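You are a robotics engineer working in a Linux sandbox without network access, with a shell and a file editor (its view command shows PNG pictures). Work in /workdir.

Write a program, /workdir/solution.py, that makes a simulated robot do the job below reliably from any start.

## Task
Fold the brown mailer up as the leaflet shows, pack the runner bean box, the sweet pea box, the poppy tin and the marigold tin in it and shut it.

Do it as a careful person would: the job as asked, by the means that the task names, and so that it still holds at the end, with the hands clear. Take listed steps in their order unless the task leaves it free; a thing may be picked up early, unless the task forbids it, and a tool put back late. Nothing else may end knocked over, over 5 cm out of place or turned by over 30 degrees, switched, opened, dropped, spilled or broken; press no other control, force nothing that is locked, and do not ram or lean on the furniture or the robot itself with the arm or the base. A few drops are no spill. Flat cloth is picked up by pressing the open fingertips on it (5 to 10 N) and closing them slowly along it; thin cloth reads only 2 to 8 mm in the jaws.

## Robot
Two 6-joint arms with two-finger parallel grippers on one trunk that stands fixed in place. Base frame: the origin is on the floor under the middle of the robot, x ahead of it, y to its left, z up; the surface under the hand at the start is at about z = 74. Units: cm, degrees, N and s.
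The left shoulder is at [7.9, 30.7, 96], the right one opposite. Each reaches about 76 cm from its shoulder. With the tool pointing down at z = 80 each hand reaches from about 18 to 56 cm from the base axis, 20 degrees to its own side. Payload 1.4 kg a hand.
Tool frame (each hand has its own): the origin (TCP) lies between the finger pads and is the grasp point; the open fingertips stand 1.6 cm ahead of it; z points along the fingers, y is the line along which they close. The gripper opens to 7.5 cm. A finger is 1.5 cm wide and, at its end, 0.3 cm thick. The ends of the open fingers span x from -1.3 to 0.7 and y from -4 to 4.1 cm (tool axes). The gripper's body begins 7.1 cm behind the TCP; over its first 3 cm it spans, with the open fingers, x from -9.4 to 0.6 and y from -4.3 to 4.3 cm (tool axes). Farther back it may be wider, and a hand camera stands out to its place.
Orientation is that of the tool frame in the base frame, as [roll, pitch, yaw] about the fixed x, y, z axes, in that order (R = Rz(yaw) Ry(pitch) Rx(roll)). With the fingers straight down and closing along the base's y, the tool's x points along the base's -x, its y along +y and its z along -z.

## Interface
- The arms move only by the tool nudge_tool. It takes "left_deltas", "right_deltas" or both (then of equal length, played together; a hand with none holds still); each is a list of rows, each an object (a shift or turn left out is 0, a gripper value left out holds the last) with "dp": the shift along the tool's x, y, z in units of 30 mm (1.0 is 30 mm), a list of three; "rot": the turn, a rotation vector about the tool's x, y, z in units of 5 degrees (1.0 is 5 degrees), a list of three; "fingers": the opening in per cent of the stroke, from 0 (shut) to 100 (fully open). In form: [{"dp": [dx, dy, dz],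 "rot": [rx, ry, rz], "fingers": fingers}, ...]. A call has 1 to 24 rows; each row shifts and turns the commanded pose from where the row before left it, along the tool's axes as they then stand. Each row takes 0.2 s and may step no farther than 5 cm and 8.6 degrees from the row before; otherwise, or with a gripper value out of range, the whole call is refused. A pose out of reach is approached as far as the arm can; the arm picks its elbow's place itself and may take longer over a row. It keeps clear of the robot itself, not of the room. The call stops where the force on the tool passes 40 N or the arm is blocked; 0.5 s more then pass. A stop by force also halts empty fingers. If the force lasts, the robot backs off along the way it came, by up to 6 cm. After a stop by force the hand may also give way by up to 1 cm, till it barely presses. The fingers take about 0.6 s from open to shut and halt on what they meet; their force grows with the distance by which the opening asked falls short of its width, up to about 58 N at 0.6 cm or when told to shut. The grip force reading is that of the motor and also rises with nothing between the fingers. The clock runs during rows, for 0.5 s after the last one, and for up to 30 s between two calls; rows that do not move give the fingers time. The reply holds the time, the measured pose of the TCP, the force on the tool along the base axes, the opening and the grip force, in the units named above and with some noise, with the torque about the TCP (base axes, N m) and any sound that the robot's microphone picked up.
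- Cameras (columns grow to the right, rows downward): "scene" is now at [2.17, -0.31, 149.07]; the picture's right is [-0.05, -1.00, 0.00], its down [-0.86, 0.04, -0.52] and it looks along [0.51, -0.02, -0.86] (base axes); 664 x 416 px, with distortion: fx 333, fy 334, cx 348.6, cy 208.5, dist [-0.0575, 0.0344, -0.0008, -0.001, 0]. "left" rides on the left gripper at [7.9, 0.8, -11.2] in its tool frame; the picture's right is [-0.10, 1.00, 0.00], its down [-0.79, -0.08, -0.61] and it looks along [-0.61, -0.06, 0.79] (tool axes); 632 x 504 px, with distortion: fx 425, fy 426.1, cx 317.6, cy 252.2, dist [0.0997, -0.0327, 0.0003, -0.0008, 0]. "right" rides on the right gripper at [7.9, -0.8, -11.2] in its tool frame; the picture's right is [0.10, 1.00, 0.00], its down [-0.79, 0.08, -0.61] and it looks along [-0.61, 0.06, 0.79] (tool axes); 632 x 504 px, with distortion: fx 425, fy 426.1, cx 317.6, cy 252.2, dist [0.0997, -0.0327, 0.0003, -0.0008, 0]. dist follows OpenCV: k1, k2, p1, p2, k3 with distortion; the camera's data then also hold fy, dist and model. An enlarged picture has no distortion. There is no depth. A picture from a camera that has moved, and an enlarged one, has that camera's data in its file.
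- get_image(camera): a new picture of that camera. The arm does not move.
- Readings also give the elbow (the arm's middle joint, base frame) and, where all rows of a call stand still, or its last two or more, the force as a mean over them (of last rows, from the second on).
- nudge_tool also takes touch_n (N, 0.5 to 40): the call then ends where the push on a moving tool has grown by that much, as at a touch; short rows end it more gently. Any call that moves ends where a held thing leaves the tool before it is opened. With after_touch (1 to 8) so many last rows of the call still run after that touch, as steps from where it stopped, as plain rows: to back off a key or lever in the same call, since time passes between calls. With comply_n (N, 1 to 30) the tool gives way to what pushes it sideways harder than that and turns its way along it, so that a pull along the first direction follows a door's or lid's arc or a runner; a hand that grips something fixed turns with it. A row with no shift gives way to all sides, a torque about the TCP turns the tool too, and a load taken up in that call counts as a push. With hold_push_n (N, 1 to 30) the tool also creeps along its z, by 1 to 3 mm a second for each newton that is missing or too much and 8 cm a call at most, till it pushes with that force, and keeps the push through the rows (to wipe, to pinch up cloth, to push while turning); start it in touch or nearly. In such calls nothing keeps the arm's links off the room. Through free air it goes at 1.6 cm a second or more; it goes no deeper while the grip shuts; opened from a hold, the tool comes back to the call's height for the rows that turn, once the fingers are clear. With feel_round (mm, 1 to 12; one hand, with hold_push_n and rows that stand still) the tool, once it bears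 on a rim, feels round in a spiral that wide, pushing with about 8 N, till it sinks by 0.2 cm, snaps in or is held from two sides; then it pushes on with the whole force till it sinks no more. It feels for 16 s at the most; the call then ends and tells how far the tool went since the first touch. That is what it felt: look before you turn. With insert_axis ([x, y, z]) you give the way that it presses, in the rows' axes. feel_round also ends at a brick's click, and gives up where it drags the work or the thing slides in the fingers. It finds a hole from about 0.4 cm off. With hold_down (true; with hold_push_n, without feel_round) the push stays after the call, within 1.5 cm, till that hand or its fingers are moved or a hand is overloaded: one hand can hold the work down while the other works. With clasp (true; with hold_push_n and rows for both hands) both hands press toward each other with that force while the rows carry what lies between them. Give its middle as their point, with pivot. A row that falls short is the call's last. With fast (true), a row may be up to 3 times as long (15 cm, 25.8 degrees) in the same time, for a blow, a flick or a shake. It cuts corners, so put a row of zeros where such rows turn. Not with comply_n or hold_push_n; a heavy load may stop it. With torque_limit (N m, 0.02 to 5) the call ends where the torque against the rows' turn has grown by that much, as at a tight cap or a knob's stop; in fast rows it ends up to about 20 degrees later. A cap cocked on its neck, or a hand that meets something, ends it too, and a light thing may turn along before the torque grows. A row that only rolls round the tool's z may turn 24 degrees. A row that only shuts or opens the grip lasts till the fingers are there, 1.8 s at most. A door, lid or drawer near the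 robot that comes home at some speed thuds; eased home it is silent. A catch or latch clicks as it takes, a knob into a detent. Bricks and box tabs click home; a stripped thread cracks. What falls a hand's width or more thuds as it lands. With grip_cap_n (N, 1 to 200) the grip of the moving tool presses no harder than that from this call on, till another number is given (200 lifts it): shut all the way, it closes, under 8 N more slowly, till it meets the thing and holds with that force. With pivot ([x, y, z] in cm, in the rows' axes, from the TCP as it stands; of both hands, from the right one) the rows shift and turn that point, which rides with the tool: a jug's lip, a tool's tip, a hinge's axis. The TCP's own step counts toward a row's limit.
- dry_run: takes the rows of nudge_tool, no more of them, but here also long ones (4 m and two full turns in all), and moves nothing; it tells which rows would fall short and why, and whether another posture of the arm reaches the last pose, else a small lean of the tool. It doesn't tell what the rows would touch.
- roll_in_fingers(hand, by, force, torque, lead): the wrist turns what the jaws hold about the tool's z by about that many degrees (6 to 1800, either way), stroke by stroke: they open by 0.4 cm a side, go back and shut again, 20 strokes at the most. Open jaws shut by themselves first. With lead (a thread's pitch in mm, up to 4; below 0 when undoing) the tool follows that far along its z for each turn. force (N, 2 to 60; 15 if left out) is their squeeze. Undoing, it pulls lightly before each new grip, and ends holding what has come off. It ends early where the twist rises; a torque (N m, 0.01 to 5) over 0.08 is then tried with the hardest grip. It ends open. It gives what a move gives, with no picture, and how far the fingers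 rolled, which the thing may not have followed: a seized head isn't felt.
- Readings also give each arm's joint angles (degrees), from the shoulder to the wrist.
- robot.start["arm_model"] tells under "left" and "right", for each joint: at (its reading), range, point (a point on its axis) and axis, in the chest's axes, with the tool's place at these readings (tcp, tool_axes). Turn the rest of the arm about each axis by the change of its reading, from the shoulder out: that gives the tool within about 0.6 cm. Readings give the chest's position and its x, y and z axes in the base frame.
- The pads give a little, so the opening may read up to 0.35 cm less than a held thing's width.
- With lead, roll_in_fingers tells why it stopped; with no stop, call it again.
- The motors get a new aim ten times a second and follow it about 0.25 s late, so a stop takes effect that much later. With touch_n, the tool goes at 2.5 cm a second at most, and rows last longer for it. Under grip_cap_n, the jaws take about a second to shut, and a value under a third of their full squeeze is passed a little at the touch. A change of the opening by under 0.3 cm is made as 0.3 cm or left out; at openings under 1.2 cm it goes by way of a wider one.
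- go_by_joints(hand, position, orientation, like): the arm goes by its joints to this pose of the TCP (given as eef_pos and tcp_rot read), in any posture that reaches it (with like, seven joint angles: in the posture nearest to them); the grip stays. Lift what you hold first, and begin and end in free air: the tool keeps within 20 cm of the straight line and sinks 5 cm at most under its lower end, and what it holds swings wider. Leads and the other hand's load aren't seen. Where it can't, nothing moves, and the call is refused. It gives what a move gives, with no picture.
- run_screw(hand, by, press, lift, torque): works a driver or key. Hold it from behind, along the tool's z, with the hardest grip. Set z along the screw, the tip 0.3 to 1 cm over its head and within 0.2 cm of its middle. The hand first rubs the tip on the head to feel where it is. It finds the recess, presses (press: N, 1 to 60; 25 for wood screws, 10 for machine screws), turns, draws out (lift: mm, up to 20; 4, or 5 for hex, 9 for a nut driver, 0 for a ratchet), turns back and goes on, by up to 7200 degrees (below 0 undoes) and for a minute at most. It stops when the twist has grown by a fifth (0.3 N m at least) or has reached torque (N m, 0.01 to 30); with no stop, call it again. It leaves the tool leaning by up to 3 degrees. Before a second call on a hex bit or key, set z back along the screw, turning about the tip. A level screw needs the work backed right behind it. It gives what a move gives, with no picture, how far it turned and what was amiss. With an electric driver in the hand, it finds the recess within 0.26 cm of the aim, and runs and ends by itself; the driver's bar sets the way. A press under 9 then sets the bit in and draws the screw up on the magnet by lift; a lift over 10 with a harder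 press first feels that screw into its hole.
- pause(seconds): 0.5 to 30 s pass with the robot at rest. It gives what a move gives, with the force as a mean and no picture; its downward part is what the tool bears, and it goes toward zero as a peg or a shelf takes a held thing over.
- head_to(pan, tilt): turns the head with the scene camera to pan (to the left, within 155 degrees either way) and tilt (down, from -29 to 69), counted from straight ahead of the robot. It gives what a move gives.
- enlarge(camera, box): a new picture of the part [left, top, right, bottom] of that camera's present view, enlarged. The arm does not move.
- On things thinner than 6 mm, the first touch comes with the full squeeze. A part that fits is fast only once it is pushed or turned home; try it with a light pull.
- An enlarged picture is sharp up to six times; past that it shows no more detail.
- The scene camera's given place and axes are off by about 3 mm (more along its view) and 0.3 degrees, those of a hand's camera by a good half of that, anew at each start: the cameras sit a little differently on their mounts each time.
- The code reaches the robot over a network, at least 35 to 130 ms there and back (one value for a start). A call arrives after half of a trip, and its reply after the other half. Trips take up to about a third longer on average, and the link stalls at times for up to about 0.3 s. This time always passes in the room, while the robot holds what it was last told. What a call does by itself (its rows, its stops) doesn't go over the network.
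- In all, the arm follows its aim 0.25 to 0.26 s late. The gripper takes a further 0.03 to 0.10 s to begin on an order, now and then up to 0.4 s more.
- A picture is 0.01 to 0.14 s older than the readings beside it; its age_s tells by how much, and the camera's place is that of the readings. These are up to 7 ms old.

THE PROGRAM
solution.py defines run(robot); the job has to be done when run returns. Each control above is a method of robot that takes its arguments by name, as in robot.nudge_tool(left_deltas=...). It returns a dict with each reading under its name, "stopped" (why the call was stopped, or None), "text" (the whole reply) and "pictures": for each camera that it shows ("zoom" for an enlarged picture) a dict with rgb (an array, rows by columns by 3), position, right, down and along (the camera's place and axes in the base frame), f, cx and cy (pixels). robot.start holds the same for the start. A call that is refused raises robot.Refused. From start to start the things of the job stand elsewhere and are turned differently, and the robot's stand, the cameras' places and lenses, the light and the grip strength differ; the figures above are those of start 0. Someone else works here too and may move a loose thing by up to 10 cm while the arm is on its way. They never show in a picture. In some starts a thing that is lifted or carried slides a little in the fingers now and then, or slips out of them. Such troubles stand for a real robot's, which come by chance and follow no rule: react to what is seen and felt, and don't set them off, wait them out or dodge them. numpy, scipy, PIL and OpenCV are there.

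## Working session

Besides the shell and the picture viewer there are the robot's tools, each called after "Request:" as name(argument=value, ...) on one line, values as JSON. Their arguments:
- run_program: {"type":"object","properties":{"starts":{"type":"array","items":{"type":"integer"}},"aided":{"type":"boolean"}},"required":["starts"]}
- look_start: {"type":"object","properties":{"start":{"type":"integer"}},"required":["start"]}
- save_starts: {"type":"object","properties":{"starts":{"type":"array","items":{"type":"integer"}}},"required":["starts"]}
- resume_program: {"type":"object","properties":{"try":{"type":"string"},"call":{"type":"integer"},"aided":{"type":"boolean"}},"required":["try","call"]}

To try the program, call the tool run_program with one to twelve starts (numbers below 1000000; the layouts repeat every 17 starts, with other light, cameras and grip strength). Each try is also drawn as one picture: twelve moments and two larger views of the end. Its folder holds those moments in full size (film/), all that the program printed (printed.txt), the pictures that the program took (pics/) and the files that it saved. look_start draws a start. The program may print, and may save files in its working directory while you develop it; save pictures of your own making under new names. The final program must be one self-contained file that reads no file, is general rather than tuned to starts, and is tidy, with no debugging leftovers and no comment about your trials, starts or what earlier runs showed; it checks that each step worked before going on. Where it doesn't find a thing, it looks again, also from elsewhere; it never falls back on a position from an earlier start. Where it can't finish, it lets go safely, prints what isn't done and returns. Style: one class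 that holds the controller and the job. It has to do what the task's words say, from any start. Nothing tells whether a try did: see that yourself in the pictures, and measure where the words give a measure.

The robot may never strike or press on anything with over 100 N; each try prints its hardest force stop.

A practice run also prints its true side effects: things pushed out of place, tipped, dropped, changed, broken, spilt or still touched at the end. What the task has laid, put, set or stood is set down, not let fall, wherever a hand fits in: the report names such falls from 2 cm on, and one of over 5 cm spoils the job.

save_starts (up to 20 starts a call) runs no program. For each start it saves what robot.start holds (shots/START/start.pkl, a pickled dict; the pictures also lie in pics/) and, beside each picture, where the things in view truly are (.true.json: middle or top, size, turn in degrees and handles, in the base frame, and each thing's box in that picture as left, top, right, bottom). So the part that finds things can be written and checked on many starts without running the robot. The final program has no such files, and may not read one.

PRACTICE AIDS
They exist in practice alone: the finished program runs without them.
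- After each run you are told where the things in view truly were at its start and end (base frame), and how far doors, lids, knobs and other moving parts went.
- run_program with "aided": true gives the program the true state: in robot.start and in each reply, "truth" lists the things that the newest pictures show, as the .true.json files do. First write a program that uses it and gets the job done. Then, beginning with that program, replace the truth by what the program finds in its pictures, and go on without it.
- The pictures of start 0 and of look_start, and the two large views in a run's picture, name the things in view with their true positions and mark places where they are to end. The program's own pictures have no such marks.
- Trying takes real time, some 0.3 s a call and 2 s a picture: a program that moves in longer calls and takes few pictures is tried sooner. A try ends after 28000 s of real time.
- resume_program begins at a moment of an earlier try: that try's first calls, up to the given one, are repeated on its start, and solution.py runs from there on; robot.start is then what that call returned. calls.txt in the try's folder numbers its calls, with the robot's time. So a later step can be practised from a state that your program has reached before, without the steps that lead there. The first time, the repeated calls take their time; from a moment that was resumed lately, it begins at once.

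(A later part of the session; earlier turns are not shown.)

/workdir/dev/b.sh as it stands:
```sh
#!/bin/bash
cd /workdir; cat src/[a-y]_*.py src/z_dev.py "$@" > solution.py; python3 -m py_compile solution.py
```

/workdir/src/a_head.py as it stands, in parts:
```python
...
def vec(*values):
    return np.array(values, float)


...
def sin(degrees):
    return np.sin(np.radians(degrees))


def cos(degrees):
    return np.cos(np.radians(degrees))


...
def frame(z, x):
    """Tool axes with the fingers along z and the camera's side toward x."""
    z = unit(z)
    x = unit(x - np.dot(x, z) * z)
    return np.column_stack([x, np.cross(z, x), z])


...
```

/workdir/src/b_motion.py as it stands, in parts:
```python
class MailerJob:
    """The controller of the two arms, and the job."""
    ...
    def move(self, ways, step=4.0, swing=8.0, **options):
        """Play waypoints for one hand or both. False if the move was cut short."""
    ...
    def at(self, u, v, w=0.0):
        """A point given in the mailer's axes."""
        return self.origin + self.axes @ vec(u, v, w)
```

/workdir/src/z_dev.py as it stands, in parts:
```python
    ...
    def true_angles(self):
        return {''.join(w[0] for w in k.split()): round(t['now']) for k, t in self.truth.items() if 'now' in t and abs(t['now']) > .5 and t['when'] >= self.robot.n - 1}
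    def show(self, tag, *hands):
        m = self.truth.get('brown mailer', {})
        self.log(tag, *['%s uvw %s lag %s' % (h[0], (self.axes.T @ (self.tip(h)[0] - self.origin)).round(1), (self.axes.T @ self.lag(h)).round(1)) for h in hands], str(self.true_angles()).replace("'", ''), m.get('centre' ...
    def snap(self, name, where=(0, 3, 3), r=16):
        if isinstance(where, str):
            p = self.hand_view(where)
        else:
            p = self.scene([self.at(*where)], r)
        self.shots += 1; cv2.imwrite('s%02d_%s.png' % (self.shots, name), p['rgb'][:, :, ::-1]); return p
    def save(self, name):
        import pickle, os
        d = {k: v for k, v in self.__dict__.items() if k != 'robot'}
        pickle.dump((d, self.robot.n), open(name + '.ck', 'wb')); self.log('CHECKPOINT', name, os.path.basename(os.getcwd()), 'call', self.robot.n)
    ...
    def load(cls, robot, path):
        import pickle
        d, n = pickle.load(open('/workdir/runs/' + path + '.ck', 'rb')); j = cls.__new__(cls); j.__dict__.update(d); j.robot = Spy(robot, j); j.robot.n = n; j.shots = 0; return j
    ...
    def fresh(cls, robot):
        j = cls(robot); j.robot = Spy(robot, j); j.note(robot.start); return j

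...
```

Request:
run_program(starts=[8], aided=true)

```text
start 8: the program ran to its end; ended at 115 s after 87 calls; force stops 0; side effects: seed mailer is still touched; picture: runs/010_start8/film.png
truly, at the start (base frame, cm): brown mailer middle [39.4, -6.9, 74.1], turned -82.0 degrees; runner bean box middle [50.6, 17.7, 75.0], turned -42.0 degrees; brown mailer inside top [39.8, -6.8, 74.3], turned -82.0 degrees; sweet pea box middle [30.8, 37.5, 74.9], turned 104.0 degrees; poppy tin middle [44.0, -43.9, 74.8], turned 118.0 degrees; marigold tin middle [60.8, -43.6, 74.8], turned -31.0 degrees; brown mailer left front ear middle [29.4, 4.1, 74.1], turned to -0.0 degrees (shut 90.0, open 0.0); brown mailer left wall top middle [37.2, 9.2, 74.1], turned to 0.0 degrees (shut 90.0, open 0.0); brown mailer left inner wall middle [36.8, 12.4, 74.1], turned to 0.0 degrees (shut 90.0, open 0.0); brown mailer left outer wall middle [37.7, 6.0, 74.1], turned to -0.0 degrees (shut 90.0, open 0.0); brown mailer front wall middle [31.0, -8.0, 74.1], turned to 0.0 degrees (shut 90.0, open 0.0); brown mailer left back ear middle [46.1, 6.4, 74.1], turned to 0.0 degrees (shut 90.0, open 0.0); brown mailer back wall middle [47.9, -5.7, 74.1], turned to -0.0 degrees (shut 90.0, open 0.0); brown mailer right front ear middle [32.7, -20.1, 74.1], turned to -0.0 degrees (shut 90.0, open 0.0); brown mailer left lid wing middle [54.8, 6.4, 74.1], turned to 0.0 degrees (shut 90.0, open 0.0); brown mailer right inner wall middle [42.0, -26.1, 74.1], turned to 0.0 degrees (shut 90.0, open 0.0)
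truly, at the end (base frame, cm): brown mailer middle [39.7, -6.2, 74.1], turned -82.0 degrees; runner bean box middle [50.6, 17.7, 75.0], turned -42.0 degrees; brown mailer inside top [40.1, -6.2, 74.3], turned -82.0 degrees; sweet pea box middle [30.8, 37.5, 74.9], turned 104.0 degrees; poppy tin middle [44.0, -44.0, 74.8], turned 118.0 degrees; marigold tin middle [60.8, -43.6, 74.8], turned -31.0 degrees; brown mailer right inner wall middle [42.3, -25.5, 74.3], turned to 3.1 degrees (shut 90.0, open 0.0); brown mailer right wall top middle [41.9, -22.3, 74.2], turned to -0.4 degrees (shut 90.0, open 0.0); brown mailer back wall middle [48.1, -5.1, 74.1], turned to 0.0 degrees (shut 90.0, open 0.0); brown mailer front wall middle [31.2, -7.4, 74.2], turned to 0.0 degrees (shut 90.0, open 0.0); brown mailer left outer wall middle [37.9, 6.6, 74.2], turned to 0.0 degrees (shut 90.0, open 0.0); brown mailer right outer wall middle [41.4, -19.1, 74.2], turned to 0.1 degrees (shut 90.0, open 0.0); brown mailer left back ear middle [46.3, 7.0, 74.2], turned to 0.0 degrees (shut 90.0, open 0.0); brown mailer left front ear middle [29.7, 4.7, 74.2], turned to 0.0 degrees (shut 90.0, open 0.0); brown mailer left wall top middle [37.4, 9.8, 74.2], turned to 0.0 degrees (shut 90.0, open 0.0); brown mailer right front ear middle [33.0, -19.5, 74.2], turned to 0.0 degrees (shut 90.0, open 0.0)
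truly, parts that move: brown mailer left front ear turns from 90 (shut) to 0 (open) degrees: -0 at the start, -0 to -0 on the way, 0 at the end; brown mailer left wall top turns from 90 (shut) to 0 (open) degrees: 0 at the start, 0 to 0 on the way, 0 at the end; brown mailer left inner wall turns from 90 (shut) to 0 (open) degrees: 0 at the start, 0 to 0 on the way, -0 at the end; brown mailer left outer wall turns from 90 (shut) to 0 (open) degrees: -0 at the start, -0 to -0 on the way, 0 at the end; brown mailer front wall turns from 90 (shut) to 0 (open) degrees: 0 at the start, 0 to 0 on the way, 0 at the end; brown mailer left back ear turns from 90 (shut) to 0 (open) degrees: 0 at the start, 0 to 0 on the way, 0 at the end; brown mailer back wall turns from 90 (shut) to 0 (open) degrees: -0 at the start, -0 to -0 on the way, 0 at the end; brown mailer right front ear turns from 90 (shut) to 0 (open) degrees: -0 at the start, -0 to -0 on the way, 0 at the end
 r uvw [22.2  0.3  1.4] lag [ 2.7  0.3 -0.6] {riw: 3, rwt: 3, row: 3} [39.5, -7.1, 74.1] -82.0 
[79] (17, 4) r uvw [17.2  0.3  3.6] lag [ 0.2  0.3 -0.4] {} [39.5, -7.1, 74.1] -82.0 
[80] off {} [39.5, -7.1, 74.1] -82.0 
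[85] 45 r uvw [23.1 -0.1  0.2] lag [-0.2 -0.1  0.4] {} [39.5, -7.1, 74.1] -82.0 
[86] 22 r uvw [22.7  0.1  0.2] lag [0.7 0.1 0.4] {} [39.5, -7.1, 74.1] -82.0 
[88] 21 r uvw [22.3  0.2  0.2] lag [1.3 0.2 0.4] {} [39.5, -7.1, 74.1] -82.0 
[89] 20 r uvw [22.3  0.2  0.2] lag [2.3 0.2 0.4] {} [39.5, -7.1, 74.1] -82.0 
[90] (20, 0.3) r uvw [22.2  0.2  0.2] lag [ 2.2  0.2 -0.1] {} [39.5, -7.1, 74.1] -82.0 
[91] (20, 0.6) r uvw [22.2  0.2  0.2] lag [ 2.2  0.2 -0.4] {} [39.5, -7.1, 74.1] -82.0 
[92] (20, 1) r uvw [22.2  0.2  0.3] lag [ 2.2  0.2 -0.7] {} [39.5, -7.1, 74.1] -82.0 
[94] (19.5, 2) r uvw [19.5 -0.   1.7] lag [ 0.  -0.  -0.3] {} [39.5, -7.1, 74.1] -82.0 
[96] (17, 4) r uvw [17.1 -0.1  3.9] lag [ 0.1 -0.1 -0.1] {} [39.5, -7.1, 74.1] -82.0 
[98] off {} [39.5, -7.1, 74.1] -82.0 
[99] !! ['right hand out of reach, approached as far as the arm can: row 2 (row 2: joint 4 at its end (1 is at the shoulder); short by 2.3 cm and 8.0 degrees)']
[100] !! ['right hand out of reach, approached as far as the arm can: row 2 (row 2: joint 4 at its end (1 is at the shoulder); short by 1.2 cm and 2.0 degrees)']
[101] !! ['right hand out of reach, approached as far as the arm can: row 1 (row 1: joint 4 at its end (1 is at the shoulder); short by 0.9 cm and 1.0 degrees)']
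[102] 60 r uvw [23.1 -0.1  0.4] lag [-0.2 -0.1  0.6] {} [39.5, -7.1, 74.1] -82.0 
[104] 22 r uvw [22.5 -0.   0.2] lag [ 0.5 -0.   0.4] {} [39.5, -7.1, 74.1] -82.0 
[105] 21 r uvw [22.3 -0.   0.2] lag [ 1.3 -0.   0.4] {} [39.5, -7.1, 74.1] -82.0 
[106] 20 r uvw [22.3 -0.   0.2] lag [ 2.3 -0.   0.4] {} [39.5, -7.1, 74.1] -82.0 
[107] (20, 0.3) r uvw [22.3 -0.   0.2] lag [ 2.3 -0.  -0.1] {} [39.5, -7.1, 74.1] -82.0 
[108] (20, 0.6) r uvw [22.3 -0.   0.2] lag [ 2.3 -0.  -0.4] {} [39.5, -7.1, 74.1] -82.0 
[109] (20, 1) r uvw [22.3 -0.1  0.3] lag [ 2.3 -0.1 -0.7] {} [39.5, -7.1, 74.1] -82.0 
[111] (19.5, 2) r uvw [22.2 -0.1  0.6] lag [ 2.7 -0.1 -1.4] {riw: 1, rwt: 1} [39.5, -7.1, 74.1] -82.0 
[114] (17, 4) r uvw [20.4  0.1  3.5] lag [ 3.4  0.1 -0.5] {riw: 18, rwt: 14} [39.7, -6.2, 74.1] -82.0 
[115] !! ['right hand out of reach, approached as far as the arm can: row 3 (row 3: joint 4 at its end (1 is at the shoulder); short by 1.0 cm and 0.0 degrees)']
[115] off {riw: 3} [39.7, -6.2, 74.1] -82.0
```

```bash
cd /workdir; head -22 runs/010*/printed.txt
```

```text
[31] calibrated left 8 [0.84 1.89 1.34 1.54 1.38 1.8  2.17 1.29] [-0.11 -0.58 -0.05  0.28 -1.17  1.98  0.53  0.46 -0.29  0.14 -0.35  0.14 -0.12 -0.2   0.22 -0.1  -0.04  0.04  0.04  0.02  0.19  0.36]
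[55] calibrated right 8 [0.81 1.81 1.61 2.13 2.22 1.08 1.27 1.31] [ 0.12 -0.03  0.03 -2.04  1.68  2.97 -0.45  0.44 -0.08 -0.03 -0.86  0.15 -0.    0.13 -0.07 -0.18 -0.12 -0.02  0.04  0.03  0.24  0.27]
[55] [39.71 -6.59 74.  ] [  0.     0.   -82.33]
[55] CHECKPOINT cal 010_start8 call 41
[60] -0.5 l uvw [-2.7  0.3  0.4] lag [0.3 0.3 0.9] {} [39.4, -6.9, 74.1] -82.0 
[0.4, 0.1, 4.5]
[61] -1.5 l uvw [-2.7  0.3  0.4] lag [0.3 0.3 1.9] {} [39.4, -6.9, 74.1] -82.0 
[0.9, 1.9, 7.7]
[62] -3 l uvw [-2.5  0.4  0.3] lag [0.5 0.4 3.3] {} [39.5, -7.1, 74.1] -82.0 
[-2.5, 6.5, 11.7]
[62] CHECKPOINT held 010_start8 call 45
[67] 20 r uvw [23.5  0.1  0.1] lag [0.2 0.1 0.3] {} [39.5, -7.1, 74.1] -82.0 
[68] 22 r uvw [22.8  0.3  0.1] lag [0.8 0.3 0.3] {} [39.5, -7.1, 74.1] -82.0 
[70] 21 r uvw [22.4  0.3  0.1] lag [1.4 0.3 0.3] {} [39.5, -7.1, 74.1] -82.0 
[71] 20 r uvw [22.3  0.4  0.1] lag [2.3 0.4 0.3] {} [39.5, -7.1, 74.1] -82.0 
[72] (20, 0.3) r uvw [22.3  0.3  0.1] lag [ 2.3  0.3 -0.2] {} [39.5, -7.1, 74.1] -82.0 
[73] (20, 0.6) r uvw [22.3  0.2  0.1] lag [ 2.3  0.2 -0.5] {} [39.5, -7.1, 74.1] -82.0 
[74] (20, 1) r uvw [22.3  0.3  0.3] lag [ 2.3  0.3 -0.7] {row: 1} [39.5, -7.1, 74.1] -82.0 
[76] (19.5, 2) r uvw [22.2  0.3  1.4] lag [ 2.7  0.3 -0.6] {riw: 3, rwt: 3, row: 3} [39.5, -7.1, 74.1] -82.0 
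[79] (17, 4) r uvw [17.2  0.3  3.6] lag [ 0.2  0.3 -0.4] {} [39.5, -7.1, 74.1] -82.0 
[80] off {} [39.5, -7.1, 74.1] -82.0 
[85] 45 r uvw [23.1 -0.1  0.2] lag [-0.2 -0.1  0.4] {} [39.5, -7.1, 74.1] -82.0 
```

```bash
cd /workdir
cat > dev/e6.py <<'EOF'
def run(robot):
    j=MailerJob.load(robot,'010_start8/held'); j.origin=j.origin+vec(.1,-.2,0)
    U,V=j.axes[:,0],j.axes[:,1]
    def flatten():
        R=frame(-Z*cos(10)-U*sin(10),-V)
        j.move({'right':[(j.at(25,0,6),R,0),(j.at(20,0,7),R),(j.at(20.5,0,-1),R),(j.at(20.5,0,3),R)]}); j.show('flat')
    for tilt,opening,push,rise in ((20,0,2.5,(1,2.2)),(20,0,1.5,(1,2.2)),(35,0,2.5,(1,2.2)),(10,7.5,2.5,(1,2.2)),(25,7.5,2.5,(1,2.2)),(25,7.5,1.5,(1,2.2))):
        R=frame(-Z*cos(tilt)-U*sin(tilt),-V); off=R[:,1]*np.sign(R[:,1]@U)*(opening/2+.15 if opening else 0)
        P=lambda u,w:(j.at(u,0,w)-off,R,opening)
        j.move({'right':[P(24,4),P(23,1),P(23,-.2)]})
        j.move({'right':[P(22.2-push,-.2)]},step=1); j.show((tilt,opening,push),'right')
        j.move({'right':[P(22.2-push-rise[0],rise[1])]},step=1.3); j.show('  up','right')
        if j.true_angles(): j.snap('c',(18,0,2),5)
        j.move({'right':[P(25,3)]},step=2); j.show('  off')
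        if j.true_angles(): flatten()
EOF
dev/b.sh dev/e6.py
```

```text
(no output)
```

Request:
resume_program(try="010_start8", call=45, aided=true)

```text
start 8: the program ran to its end; ended at 102 s after 32 calls; force stops 0; side effects: seed mailer is still touched; picture: runs/011_start8/film.png
truly, at the start (base frame, cm): brown mailer middle [39.4, -6.9, 74.1], turned -82.0 degrees; runner bean box middle [50.6, 17.7, 75.0], turned -42.0 degrees; brown mailer inside top [39.8, -6.8, 74.3], turned -82.0 degrees; sweet pea box middle [30.8, 37.5, 74.9], turned 104.0 degrees; poppy tin middle [44.0, -43.9, 74.8], turned 118.0 degrees; marigold tin middle [60.8, -43.6, 74.8], turned -31.0 degrees; brown mailer left front ear middle [29.4, 4.1, 74.1], turned to -0.0 degrees (shut 90.0, open 0.0); brown mailer left wall top middle [37.2, 9.2, 74.1], turned to 0.0 degrees (shut 90.0, open 0.0); brown mailer left inner wall middle [36.8, 12.4, 74.1], turned to 0.0 degrees (shut 90.0, open 0.0); brown mailer left outer wall middle [37.7, 6.0, 74.1], turned to -0.0 degrees (shut 90.0, open 0.0); brown mailer front wall middle [31.0, -8.0, 74.1], turned to 0.0 degrees (shut 90.0, open 0.0); brown mailer left back ear middle [46.1, 6.4, 74.1], turned to 0.0 degrees (shut 90.0, open 0.0); brown mailer back wall middle [47.9, -5.7, 74.1], turned to -0.0 degrees (shut 90.0, open 0.0); brown mailer right front ear middle [32.7, -20.1, 74.1], turned to -0.0 degrees (shut 90.0, open 0.0); brown mailer left lid wing middle [54.8, 6.4, 74.1], turned to 0.0 degrees (shut 90.0, open 0.0); brown mailer right inner wall middle [42.0, -26.1, 74.1], turned to 0.0 degrees (shut 90.0, open 0.0)
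truly, at the end (base frame, cm): brown mailer middle [39.6, -7.2, 74.1], turned -82.0 degrees; runner bean box middle [50.6, 17.7, 75.0], turned -42.0 degrees; brown mailer inside top [40.0, -7.1, 74.3], turned -82.0 degrees; sweet pea box middle [30.8, 37.5, 74.9], turned 104.0 degrees; poppy tin middle [44.0, -43.9, 74.8], turned 118.0 degrees; marigold tin middle [60.8, -43.6, 74.8], turned -31.0 degrees; brown mailer right inner wall middle [42.2, -26.4, 74.2], turned to 0.1 degrees (shut 90.0, open 0.0); brown mailer right wall top middle [41.8, -23.3, 74.2], turned to -0.1 degrees (shut 90.0, open 0.0); brown mailer right outer wall middle [41.4, -20.1, 74.2], turned to 0.0 degrees (shut 90.0, open 0.0); brown mailer back wall middle [48.1, -6.0, 74.1], turned to 0.0 degrees (shut 90.0, open 0.0); brown mailer left outer wall middle [37.8, 5.7, 74.2], turned to 0.0 degrees (shut 90.0, open 0.0); brown mailer front wall middle [31.1, -8.3, 74.2], turned to 0.0 degrees (shut 90.0, open 0.0); brown mailer right front ear middle [32.9, -20.4, 74.2], turned to 0.0 degrees (shut 90.0, open 0.0); brown mailer left back ear middle [46.3, 6.1, 74.2], turned to 0.0 degrees (shut 90.0, open 0.0); brown mailer left front ear middle [29.6, 3.8, 74.2], turned to 0.0 degrees (shut 90.0, open 0.0); brown mailer left wall top middle [37.4, 8.9, 74.2], turned to -0.0 degrees (shut 90.0, open 0.0)
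truly, parts that move: brown mailer left front ear turns from 90 (shut) to 0 (open) degrees: -0 at the start, -0 to -0 on the way, 0 at the end; brown mailer left wall top turns from 90 (shut) to 0 (open) degrees: 0 at the start, 0 to 0 on the way, -0 at the end; brown mailer left inner wall turns from 90 (shut) to 0 (open) degrees: 0 at the start, 0 to 0 on the way, -0 at the end; brown mailer left outer wall turns from 90 (shut) to 0 (open) degrees: -0 at the start, -0 to -0 on the way, 0 at the end; brown mailer front wall turns from 90 (shut) to 0 (open) degrees: 0 at the start, 0 to 0 on the way, 0 at the end; brown mailer left back ear turns from 90 (shut) to 0 (open) degrees: 0 at the start, 0 to 0 on the way, 0 at the end; brown mailer back wall turns from 90 (shut) to 0 (open) degrees: -0 at the start, -0 to -0 on the way, 0 at the end; brown mailer right front ear turns from 90 (shut) to 0 (open) degrees: -0 at the start, -0 to -0 on the way, 0 at the end
[66] (20, 0, 2.5) r uvw [22.1  0.2  0.1] lag [2.4 0.2 0.3] {} [39.5, -7.1, 74.1] -82.0 
[67]   up r uvw [21.9  0.1  1.8] lag [ 3.2  0.1 -0.4] {riw: 6, rwt: 6, row: 2} [39.5, -7.1, 74.1] -82.0 
[68]   off {} [39.5, -7.1, 74.1] -82.0 
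[71] (20, 0, 1.5) r uvw [22.2  0.3  0.1] lag [1.5 0.3 0.3] {} [39.5, -7.1, 74.1] -82.0 
[72]   up r uvw [22.   0.2  1.7] lag [ 2.3  0.2 -0.5] {riw: 4, rwt: 4, row: 4} [39.5, -7.1, 74.1] -82.0 
[73]   off {riw: 1, rwt: 1} [39.5, -7.1, 74.1] -82.0 
[76] flat {} [39.5, -7.1, 74.1] -82.0 
[79] (35, 0, 2.5) r uvw [22.1  0.4  0.2] lag [2.4 0.4 0.4] {} [39.5, -7.1, 74.1] -82.0 
[80]   up r uvw [19.   0.   1.7] lag [ 0.3  0.  -0.5] {} [39.6, -7.1, 74.1] -82.0 
[81]   off {} [39.6, -7.1, 74.1] -82.0 
[84] (10, 7.5, 2.5) r uvw [18.2  0.1  0.4] lag [ 2.3  0.1 -0. ] {} [39.6, -7.1, 74.1] -82.0 
[86]   up r uvw [17.9 -0.   2.4] lag [ 3.  -0.  -0.5] {riw: 7, rwt: 7, row: 3} [39.6, -7.1, 74.1] -82.0 
[87]   off {} [39.6, -7.1, 74.1] -82.0 
[90] (25, 7.5, 2.5) r uvw [18.5  0.3  1.5] lag [2.3 0.3 0.1] {} [39.6, -7.1, 74.1] -82.0 
[91]   up r uvw [18.2  0.1  3. ] lag [ 3.1  0.1 -0.9] {riw: 5, rwt: 5, row: 3} [39.6, -7.1, 74.1] -82.0 
[93]   off {riw: 1} [39.6, -7.2, 74.1] -82.0 
[95] flat {} [39.6, -7.2, 74.1] -82.0 
[98] (25, 7.5, 1.5) r uvw [18.6  0.   1.6] lag [1.4 0.  0.1] {} [39.6, -7.2, 74.1] -82.0 
[99]   up r uvw [18.3 -0.1  3.2] lag [ 2.1 -0.1 -0.6] {riw: 5, rwt: 5, row: 3} [39.6, -7.2, 74.1] -82.0 
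[100]   off {riw: 1} [39.6, -7.2, 74.1] -82.0 
[102] flat {} [39.6, -7.2, 74.1] -82.0
```

```bash
cd /workdir; ls src dev; cat src/a_head.py src/b_motion.py
```

```text
dev:
b.sh
blank.py
cal12.pkl
cal3.pkl
cal8.pkl
e1.py
e2.py
e3.py
e4.py
e5.py
e6.py
kin.py
lib0.py
mk.sh
rect.py
rect1.py
sheet.py
vis.py
x0.py

src:
a_head.py
b_motion.py
c_vision.py
z_dev.py
"""Fold a roll-end mailer, pack four seed packs in it and shut it.

Lengths are in cm and angles in degrees. The mailer's own axes are u (along its
length), v (from the front wall to the lid) and w (up from the table).
"""
import cv2
import numpy as np
from scipy.ndimage import map_coordinates
from scipy.optimize import least_squares
from scipy.spatial.transform import Rotation

X, Y, Z = np.eye(3)
DOWN = np.diag([-1.0, 1.0, -1.0])
HANDS = ("left", "right")
SIDE = {"left": -1, "right": 1}  # sign of u on each hand's side of the mailer
TABLE = 74.0
CARD = 0.28

TIP = np.array([-0.25, 0.0, 1.6])  # end of the shut fingers, in tool axes
JOINTS = [0, 1, 3, 4, 5, 6]
LINK_MASS = np.array([0.6, 1.45, 1.0, 0.45, 0.35, 1.0])
# Errors of an arm: joint zeros, mount, camera seat and sag per N m.
ERROR_MEAN = np.r_[np.zeros(18), 0.05, 0.03, 0.2, 0.35]
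ERROR_SPREAD = np.r_[0.7, 0.7, 0.7, 3, 3, 3, [0.8] * 6, [0.17] * 6, 0.02, 0.03, 0.07, 0.15]
WRIST_PLAY = np.array([0, 0, 0, 0.15, 0.1, 0])

HALF_BLANK = [
    (0, -10.38), (0.55, -10.53), (0.95, -10.92), (1.1, -11.45), (9.82, -11.45), (9.82, -11.27),
    (12.53, -11.05), (15, -9.66), (15, -6.35), (14.62, -5.96), (15.92, -5.82), (15.92, -5.4),
    (22.16, -5.08), (22.16, 5.08), (15.92, 5.4), (15.92, 5.82), (14.62, 5.96), (15, 6.38),
    (15, 9.73), (12.53, 11.09), (9.82, 11.27), (9.82, 11.5), (8.98, 11.5), (8.98, 11.7),
    (9.98, 11.92), (10.97, 12.48), (11.97, 13.47), (12.96, 14.85), (13.82, 16.39), (13.82, 20.1),
    (8.98, 21.8), (8.98, 22.49), (8.47, 22.49), (8.47, 25.5), (8.2, 26.5), (7.25, 27.4),
    (6.25, 27.68), (0, 27.68)]
OUTLINE = np.array(HALF_BLANK + [(-u, v) for u, v in HALF_BLANK[-2:0:-1]])
SLOTS = [np.array([(9.2, 1.78), (9.2, 4.16), (9.65, 4.16), (9.65, 1.78)])[::a * b] * (a, b)
         for a in (1, -1) for b in (1, -1)]
TABLE_HUE = np.array([-0.24, 0.22])  # log(R/G), log(G/B)


class Unfinished(Exception):
    """A step of the job could not be done."""


def vec(*values):
    return np.array(values, float)


def unit(v):
    return np.asarray(v, float) / np.linalg.norm(v)


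def sin(degrees):
    return np.sin(np.radians(degrees))


def cos(degrees):
    return np.cos(np.radians(degrees))


def wrap(degrees, period=360):
    return (degrees + period / 2) % period - period / 2


def turn(axis, degrees=1.0):
    """Rotation matrix about a unit axis, or for a rotation vector in degrees."""
    return cv2.Rodrigues(np.radians(np.asarray(axis, float) * degrees))[0]


def turn_of(matrix):
    """Rotation vector, in degrees."""
    return Rotation.from_matrix(matrix).as_rotvec(degrees=True)


def frame(z, x):
    """Tool axes with the fingers along z and the camera's side toward x."""
    z = unit(z)
    x = unit(x - np.dot(x, z) * z)
    return np.column_stack([x, np.cross(z, x), z])


def camera_pose(picture):
    return picture["position"], np.column_stack([picture[k] for k in ("right", "down", "along")])


def posed(picture, position, axes):
    return dict(picture, position=position, right=axes[:, 0], down=axes[:, 1], along=axes[:, 2])


def project(picture, points):
    """Pixels of points; those far outside the view come out negative."""
    d = np.asarray(points, float) - picture["position"]
    depth = d @ picture["along"]
    ahead = depth > 0.55 * np.linalg.norm(d, axis=-1)
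    depth = np.where(ahead, depth, 1.0)
    x, y = d @ picture["right"] / depth, d @ picture["down"] / depth
    if "dist" in picture:
        k1, k2, p1, p2, k3 = picture["dist"]
        r2 = x * x + y * y
        gain = 1 + r2 * (k1 + r2 * (k2 + r2 * k3))
        x, y = (x * gain + 2 * p1 * x * y + p2 * (r2 + 2 * x * x),
                y * gain + 2 * p2 * x * y + p1 * (r2 + 2 * y * y))
    pixels = np.stack([picture["f"] * x + picture["cx"],
                       picture.get("fy", picture["f"]) * y + picture["cy"]], -1)
    return np.where(ahead[..., None], pixels, -99.0)


def in_view(picture, pixels, border=0):
    height, width = picture["rgb"].shape[:2]
    return np.all((pixels > border) & (pixels < vec(width, height) - 1 - border), axis=-1)


def sample(image, pixels):
    """Values of an image on a grid of pixels."""
    pixels = pixels.astype(np.float32)
    return cv2.remap(image.astype(np.float32), pixels[..., 0], pixels[..., 1], cv2.INTER_LINEAR)


def along_edges(polygon, gap=0.4):
    """Points along a counter-clockwise polygon, and the outward normals there."""
    points, normals = [], []
    for a, b in zip(polygon, np.roll(polygon, -1, 0)):
        length = np.linalg.norm(b - a)
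        count = int(length / gap + 0.2)
        for k in range(count):
            points.append(a + (b - a) * (k + 0.5) / count)
            normals.append(vec(b[1] - a[1], a[0] - b[0]) / length)
    return np.array(points), np.array(normals)


class MailerJob:
    """The controller of the two arms, and the job."""

    def __init__(self, robot):
        self.robot = robot
        self.reply = robot.start
        self.chain, self.camera_seat = {}, {}
        for hand in HANDS:
            model = robot.start["arm_model"][hand]
            chest = np.array(robot.start["chest position"])
            self.chain[hand] = dict(
                at=np.array(model["at"])[JOINTS], range=np.array(model["range"])[JOINTS],
                point=np.array(model["point"])[JOINTS] + chest,
                axis=np.array([unit(model["axis"][j]) for j in JOINTS]),
                tcp=model["tcp"] + chest,
                axes=Rotation.from_matrix(np.transpose(model["tool_axes"])).as_matrix())
            tcp, axes = self.reading(hand)
            position, view = camera_pose(robot.start["pictures"][hand])
            self.camera_seat[hand] = axes.T @ (position - tcp), axes.T @ view
        self.lens = {hand: robot.start["pictures"][hand] for hand in HANDS}
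        self.errors = {hand: ERROR_MEAN.copy() for hand in HANDS}
        self.command = {hand: self.reading(hand) for hand in HANDS}
        self.aim = {hand: self.tip(hand) for hand in HANDS}
        self.scene_fix = np.zeros(3), np.eye(3)
        self.origin, self.axes = None, None

    # ----- Kinematics -----

    def forward(self, hand, angles):
        """TCP, tool axes, and the joints' points and axes, by the nominal model."""
        chain = self.chain[hand]
        rotation, shift = np.eye(3), np.zeros(3)
        points, axes = [], []
        for point, axis, angle in zip(chain["point"], chain["axis"], angles - chain["at"]):
            points.append(rotation @ point + shift)
            axes.append(rotation @ axis)
            rotation = rotation @ turn(axis, angle)
            shift = points[-1] - rotation @ point
        return (rotation @ chain["tcp"] + shift, rotation @ chain["axes"],
                np.array(points), np.array(axes))

    def inverse(self, hand, tcp, axes, guess=None):
        """Joint angles for a pose, and by how many degrees they stay within their ranges."""
        chain = self.chain[hand]
        angles = vec(0, 40, 90, 30, 90, 0) if guess is None else np.array(guess, float)
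        for _ in range(40):
            now, now_axes, points, joint_axes = self.forward(hand, angles)
            miss = np.r_[tcp - now, 15 * cv2.Rodrigues(axes @ now_axes.T)[0].ravel()]
            if np.linalg.norm(miss) < 0.01:
                low, high = chain["range"].T
                return angles, min(np.min(angles - low), np.min(high - angles))
            jacobian = np.vstack([np.cross(joint_axes, now - points).T, 15 * joint_axes.T])
            step = np.degrees(np.linalg.solve(jacobian.T @ jacobian + 0.3 * np.eye(6),
                                              jacobian.T @ miss))
            angles = angles + step * min(1, 25 / np.abs(step).max())
            angles[2] = max(angles[2], 1)
        return angles, -10 * np.linalg.norm(miss)

    def gravity_torques(self, hand, angles):
        tcp, axes, points, joint_axes = self.forward(hand, angles)
        centres = np.vstack([points[0], (points[1:4] + points[2:5]) / 2,
                             tcp + axes @ (-4.4, 0, -16.6), tcp + axes @ (-4, 0, -8.5)])
        moments = [LINK_MASS[j:] @ (centres[j:] - points[j]) for j in range(6)]
        return 0.0981 * np.sum(np.cross(moments, -Z) * joint_axes, axis=1)

    def true_pose(self, hand, angles, errors=None, torques=None):
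        """Where the TCP truly is at these joint readings."""
        errors = self.errors[hand] if errors is None else errors
        torques = self.gravity_torques(hand, angles) if torques is None else torques
        sag = np.r_[0, errors[18:], 0] * torques + WRIST_PLAY * np.tanh(torques / 0.05)
        tcp, axes, points, _ = self.forward(hand, angles + errors[:6] + sag)
        mount = turn(errors[9:12])
        return points[0] + errors[6:9] + mount @ (tcp - points[0]), mount @ axes

    def true_camera(self, hand, tcp, axes, errors=None):
        errors = self.errors[hand] if errors is None else errors
        position, view = self.camera_seat[hand]
        return tcp + axes @ (position + errors[12:15]), axes @ turn(errors[15:18]) @ view

    def reading(self, hand):
        return (np.array(self.reply[hand + "_eef_pos"]),
                Rotation.from_euler("xyz", self.reply[hand + "_tcp_rot"], degrees=True).as_matrix())

    def joints(self, hand, pose=None):
        """Joint angles at a pose as it is read (the present one by default)."""
        guess = np.array(self.reply[hand + "_joint angles"])[JOINTS]
        return self.inverse(hand, *(pose or self.reading(hand)), guess)[0]

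    def tip(self, hand, pose=None):
        """True place of the fingertips' middle, and the true tool axes."""
        tcp, axes = self.true_pose(hand, self.joints(hand, pose))
        return tcp + axes @ TIP, axes

    def order_for(self, hand, tip, axes, angles):
        """The pose to command so that the tip truly gets there, and its joint angles."""
        for _ in range(3):
            read, read_axes, _, _ = self.forward(hand, angles)
            tcp, true_axes = self.true_pose(hand, angles)
            order_axes = read_axes @ true_axes.T @ axes
            order = tip - axes @ TIP + read - tcp
            before, angles = angles, self.inverse(hand, order, order_axes, angles)[0]
            if np.abs(angles - before).max() < 1:
                break
        return (order, order_axes), angles

    # ----- Motion -----

    def rows_through(self, ways, step, swing):
        """Cut the hands' waypoints (tip, axes[, opening]) into rows that they play together."""
        rows = {hand: [] for hand in ways}
        poses = {hand: self.aim[hand] for hand in ways}
        for k in range(max(len(way) for way in ways.values())):
            legs, count = {}, 1
            for hand, way in ways.items():
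                tip, axes = poses[hand]
                goal, goal_axes, opening = (tuple(way[min(k, len(way) - 1)]) + (None,))[:3]
                goal = tip if goal is None else np.array(goal, float)
                goal_axes = axes if goal_axes is None else goal_axes
                spin = turn_of(axes.T @ goal_axes)
                legs[hand] = tip, goal - tip, axes, spin, opening
                poses[hand] = goal, goal_axes
                count = max(count, int(np.linalg.norm(goal - tip) / step + 0.999),
                            int(np.linalg.norm(spin) / swing + 0.999))
            for hand, (tip, shift, axes, spin, opening) in legs.items():
                rows[hand] += [(tip + shift * n / count, axes @ turn(spin, n / count), opening)
                               for n in range(1, count + 1)]
        return rows

    def move(self, ways, step=4.0, swing=8.0, **options):
        """Play waypoints for one hand or both. False if the move was cut short."""
        rows = self.rows_through(ways, step, swing)
        total = len(next(iter(rows.values())))
        for first in range(0, total, 24):
            deltas, orders = {}, {}
            for hand in rows:
                orders[hand] = [self.command[hand]]
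                angles = self.joints(hand, self.command[hand])
                deltas[hand + "_deltas"] = []
                for tip, axes, opening in rows[hand][first:first + 24]:
                    last, last_axes = orders[hand][-1]
                    shift, spin = np.zeros(3), np.zeros(3)
                    if not all(np.allclose(a, b) for a, b in zip((tip, axes), self.aim[hand])):
                        (order, order_axes), angles = self.order_for(hand, tip, axes, angles)
                        shift, spin = last_axes.T @ (order - last), turn_of(last_axes.T @ order_axes)
                        shift *= min(1, 4.9 / max(np.linalg.norm(shift), 1e-9))
                        spin *= min(1, 8.5 / max(np.linalg.norm(spin), 1e-9))
                    row = {"dp": (shift / 3).tolist(), "rot": (spin / 5).tolist()}
                    if opening is not None:
                        row["fingers"] = float(np.clip(opening / 7.5 * 100, 0, 100))
                    deltas[hand + "_deltas"].append(row)
                    orders[hand].append((last + last_axes @ shift, last_axes @ turn(spin)))
                    self.aim[hand] = tip, axes
                self.command[hand] = orders[hand][-1]
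            self.reply = self.robot.nudge_tool(**deltas, **options)
            self.trace(deltas)
            short = [hand for hand in rows
                     if self.reply["stopped"] or f"{hand} hand out of reach" in self.reply["text"]]
            for hand in short:
                self.command[hand] = self.reading(hand)
                self.aim[hand] = self.tip(hand)
            if short:
                return False
        return True

    def settle(self, goals, tolerance=0.1, tries=3):
        """Bring free tips to their goals in spite of the joints' friction."""
        for _ in range(tries):
            misses = {hand: goal - self.tip(hand)[0] for hand, goal in goals.items()}
            ways = {hand: [(self.aim[hand][0] + 0.8 * miss, None)]
                    for hand, miss in misses.items() if np.linalg.norm(miss) > tolerance}
            if not ways:
                return
            self.move(ways)

    def lag(self, hand):
        """How far the tip stays from its aim: the push that it gives, as by a spring."""
        return self.tip(hand)[0] - self.aim[hand][0]

    def gap(self, hand):
        return self.reply[hand + "_finger_gap"]

    def park(self, *hands):
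        """Lift the hands and take them out of the scene camera's view."""
        hands = hands or HANDS
        self.move({hand: [(np.r_[self.aim[hand][0][:2], max(self.aim[hand][0][2], 90)], None),
                          (vec(34, -42 * SIDE[hand], 94), DOWN)] for hand in hands})

    def at(self, u, v, w=0.0):
        """A point given in the mailer's axes."""
        return self.origin + self.axes @ vec(u, v, w)
```

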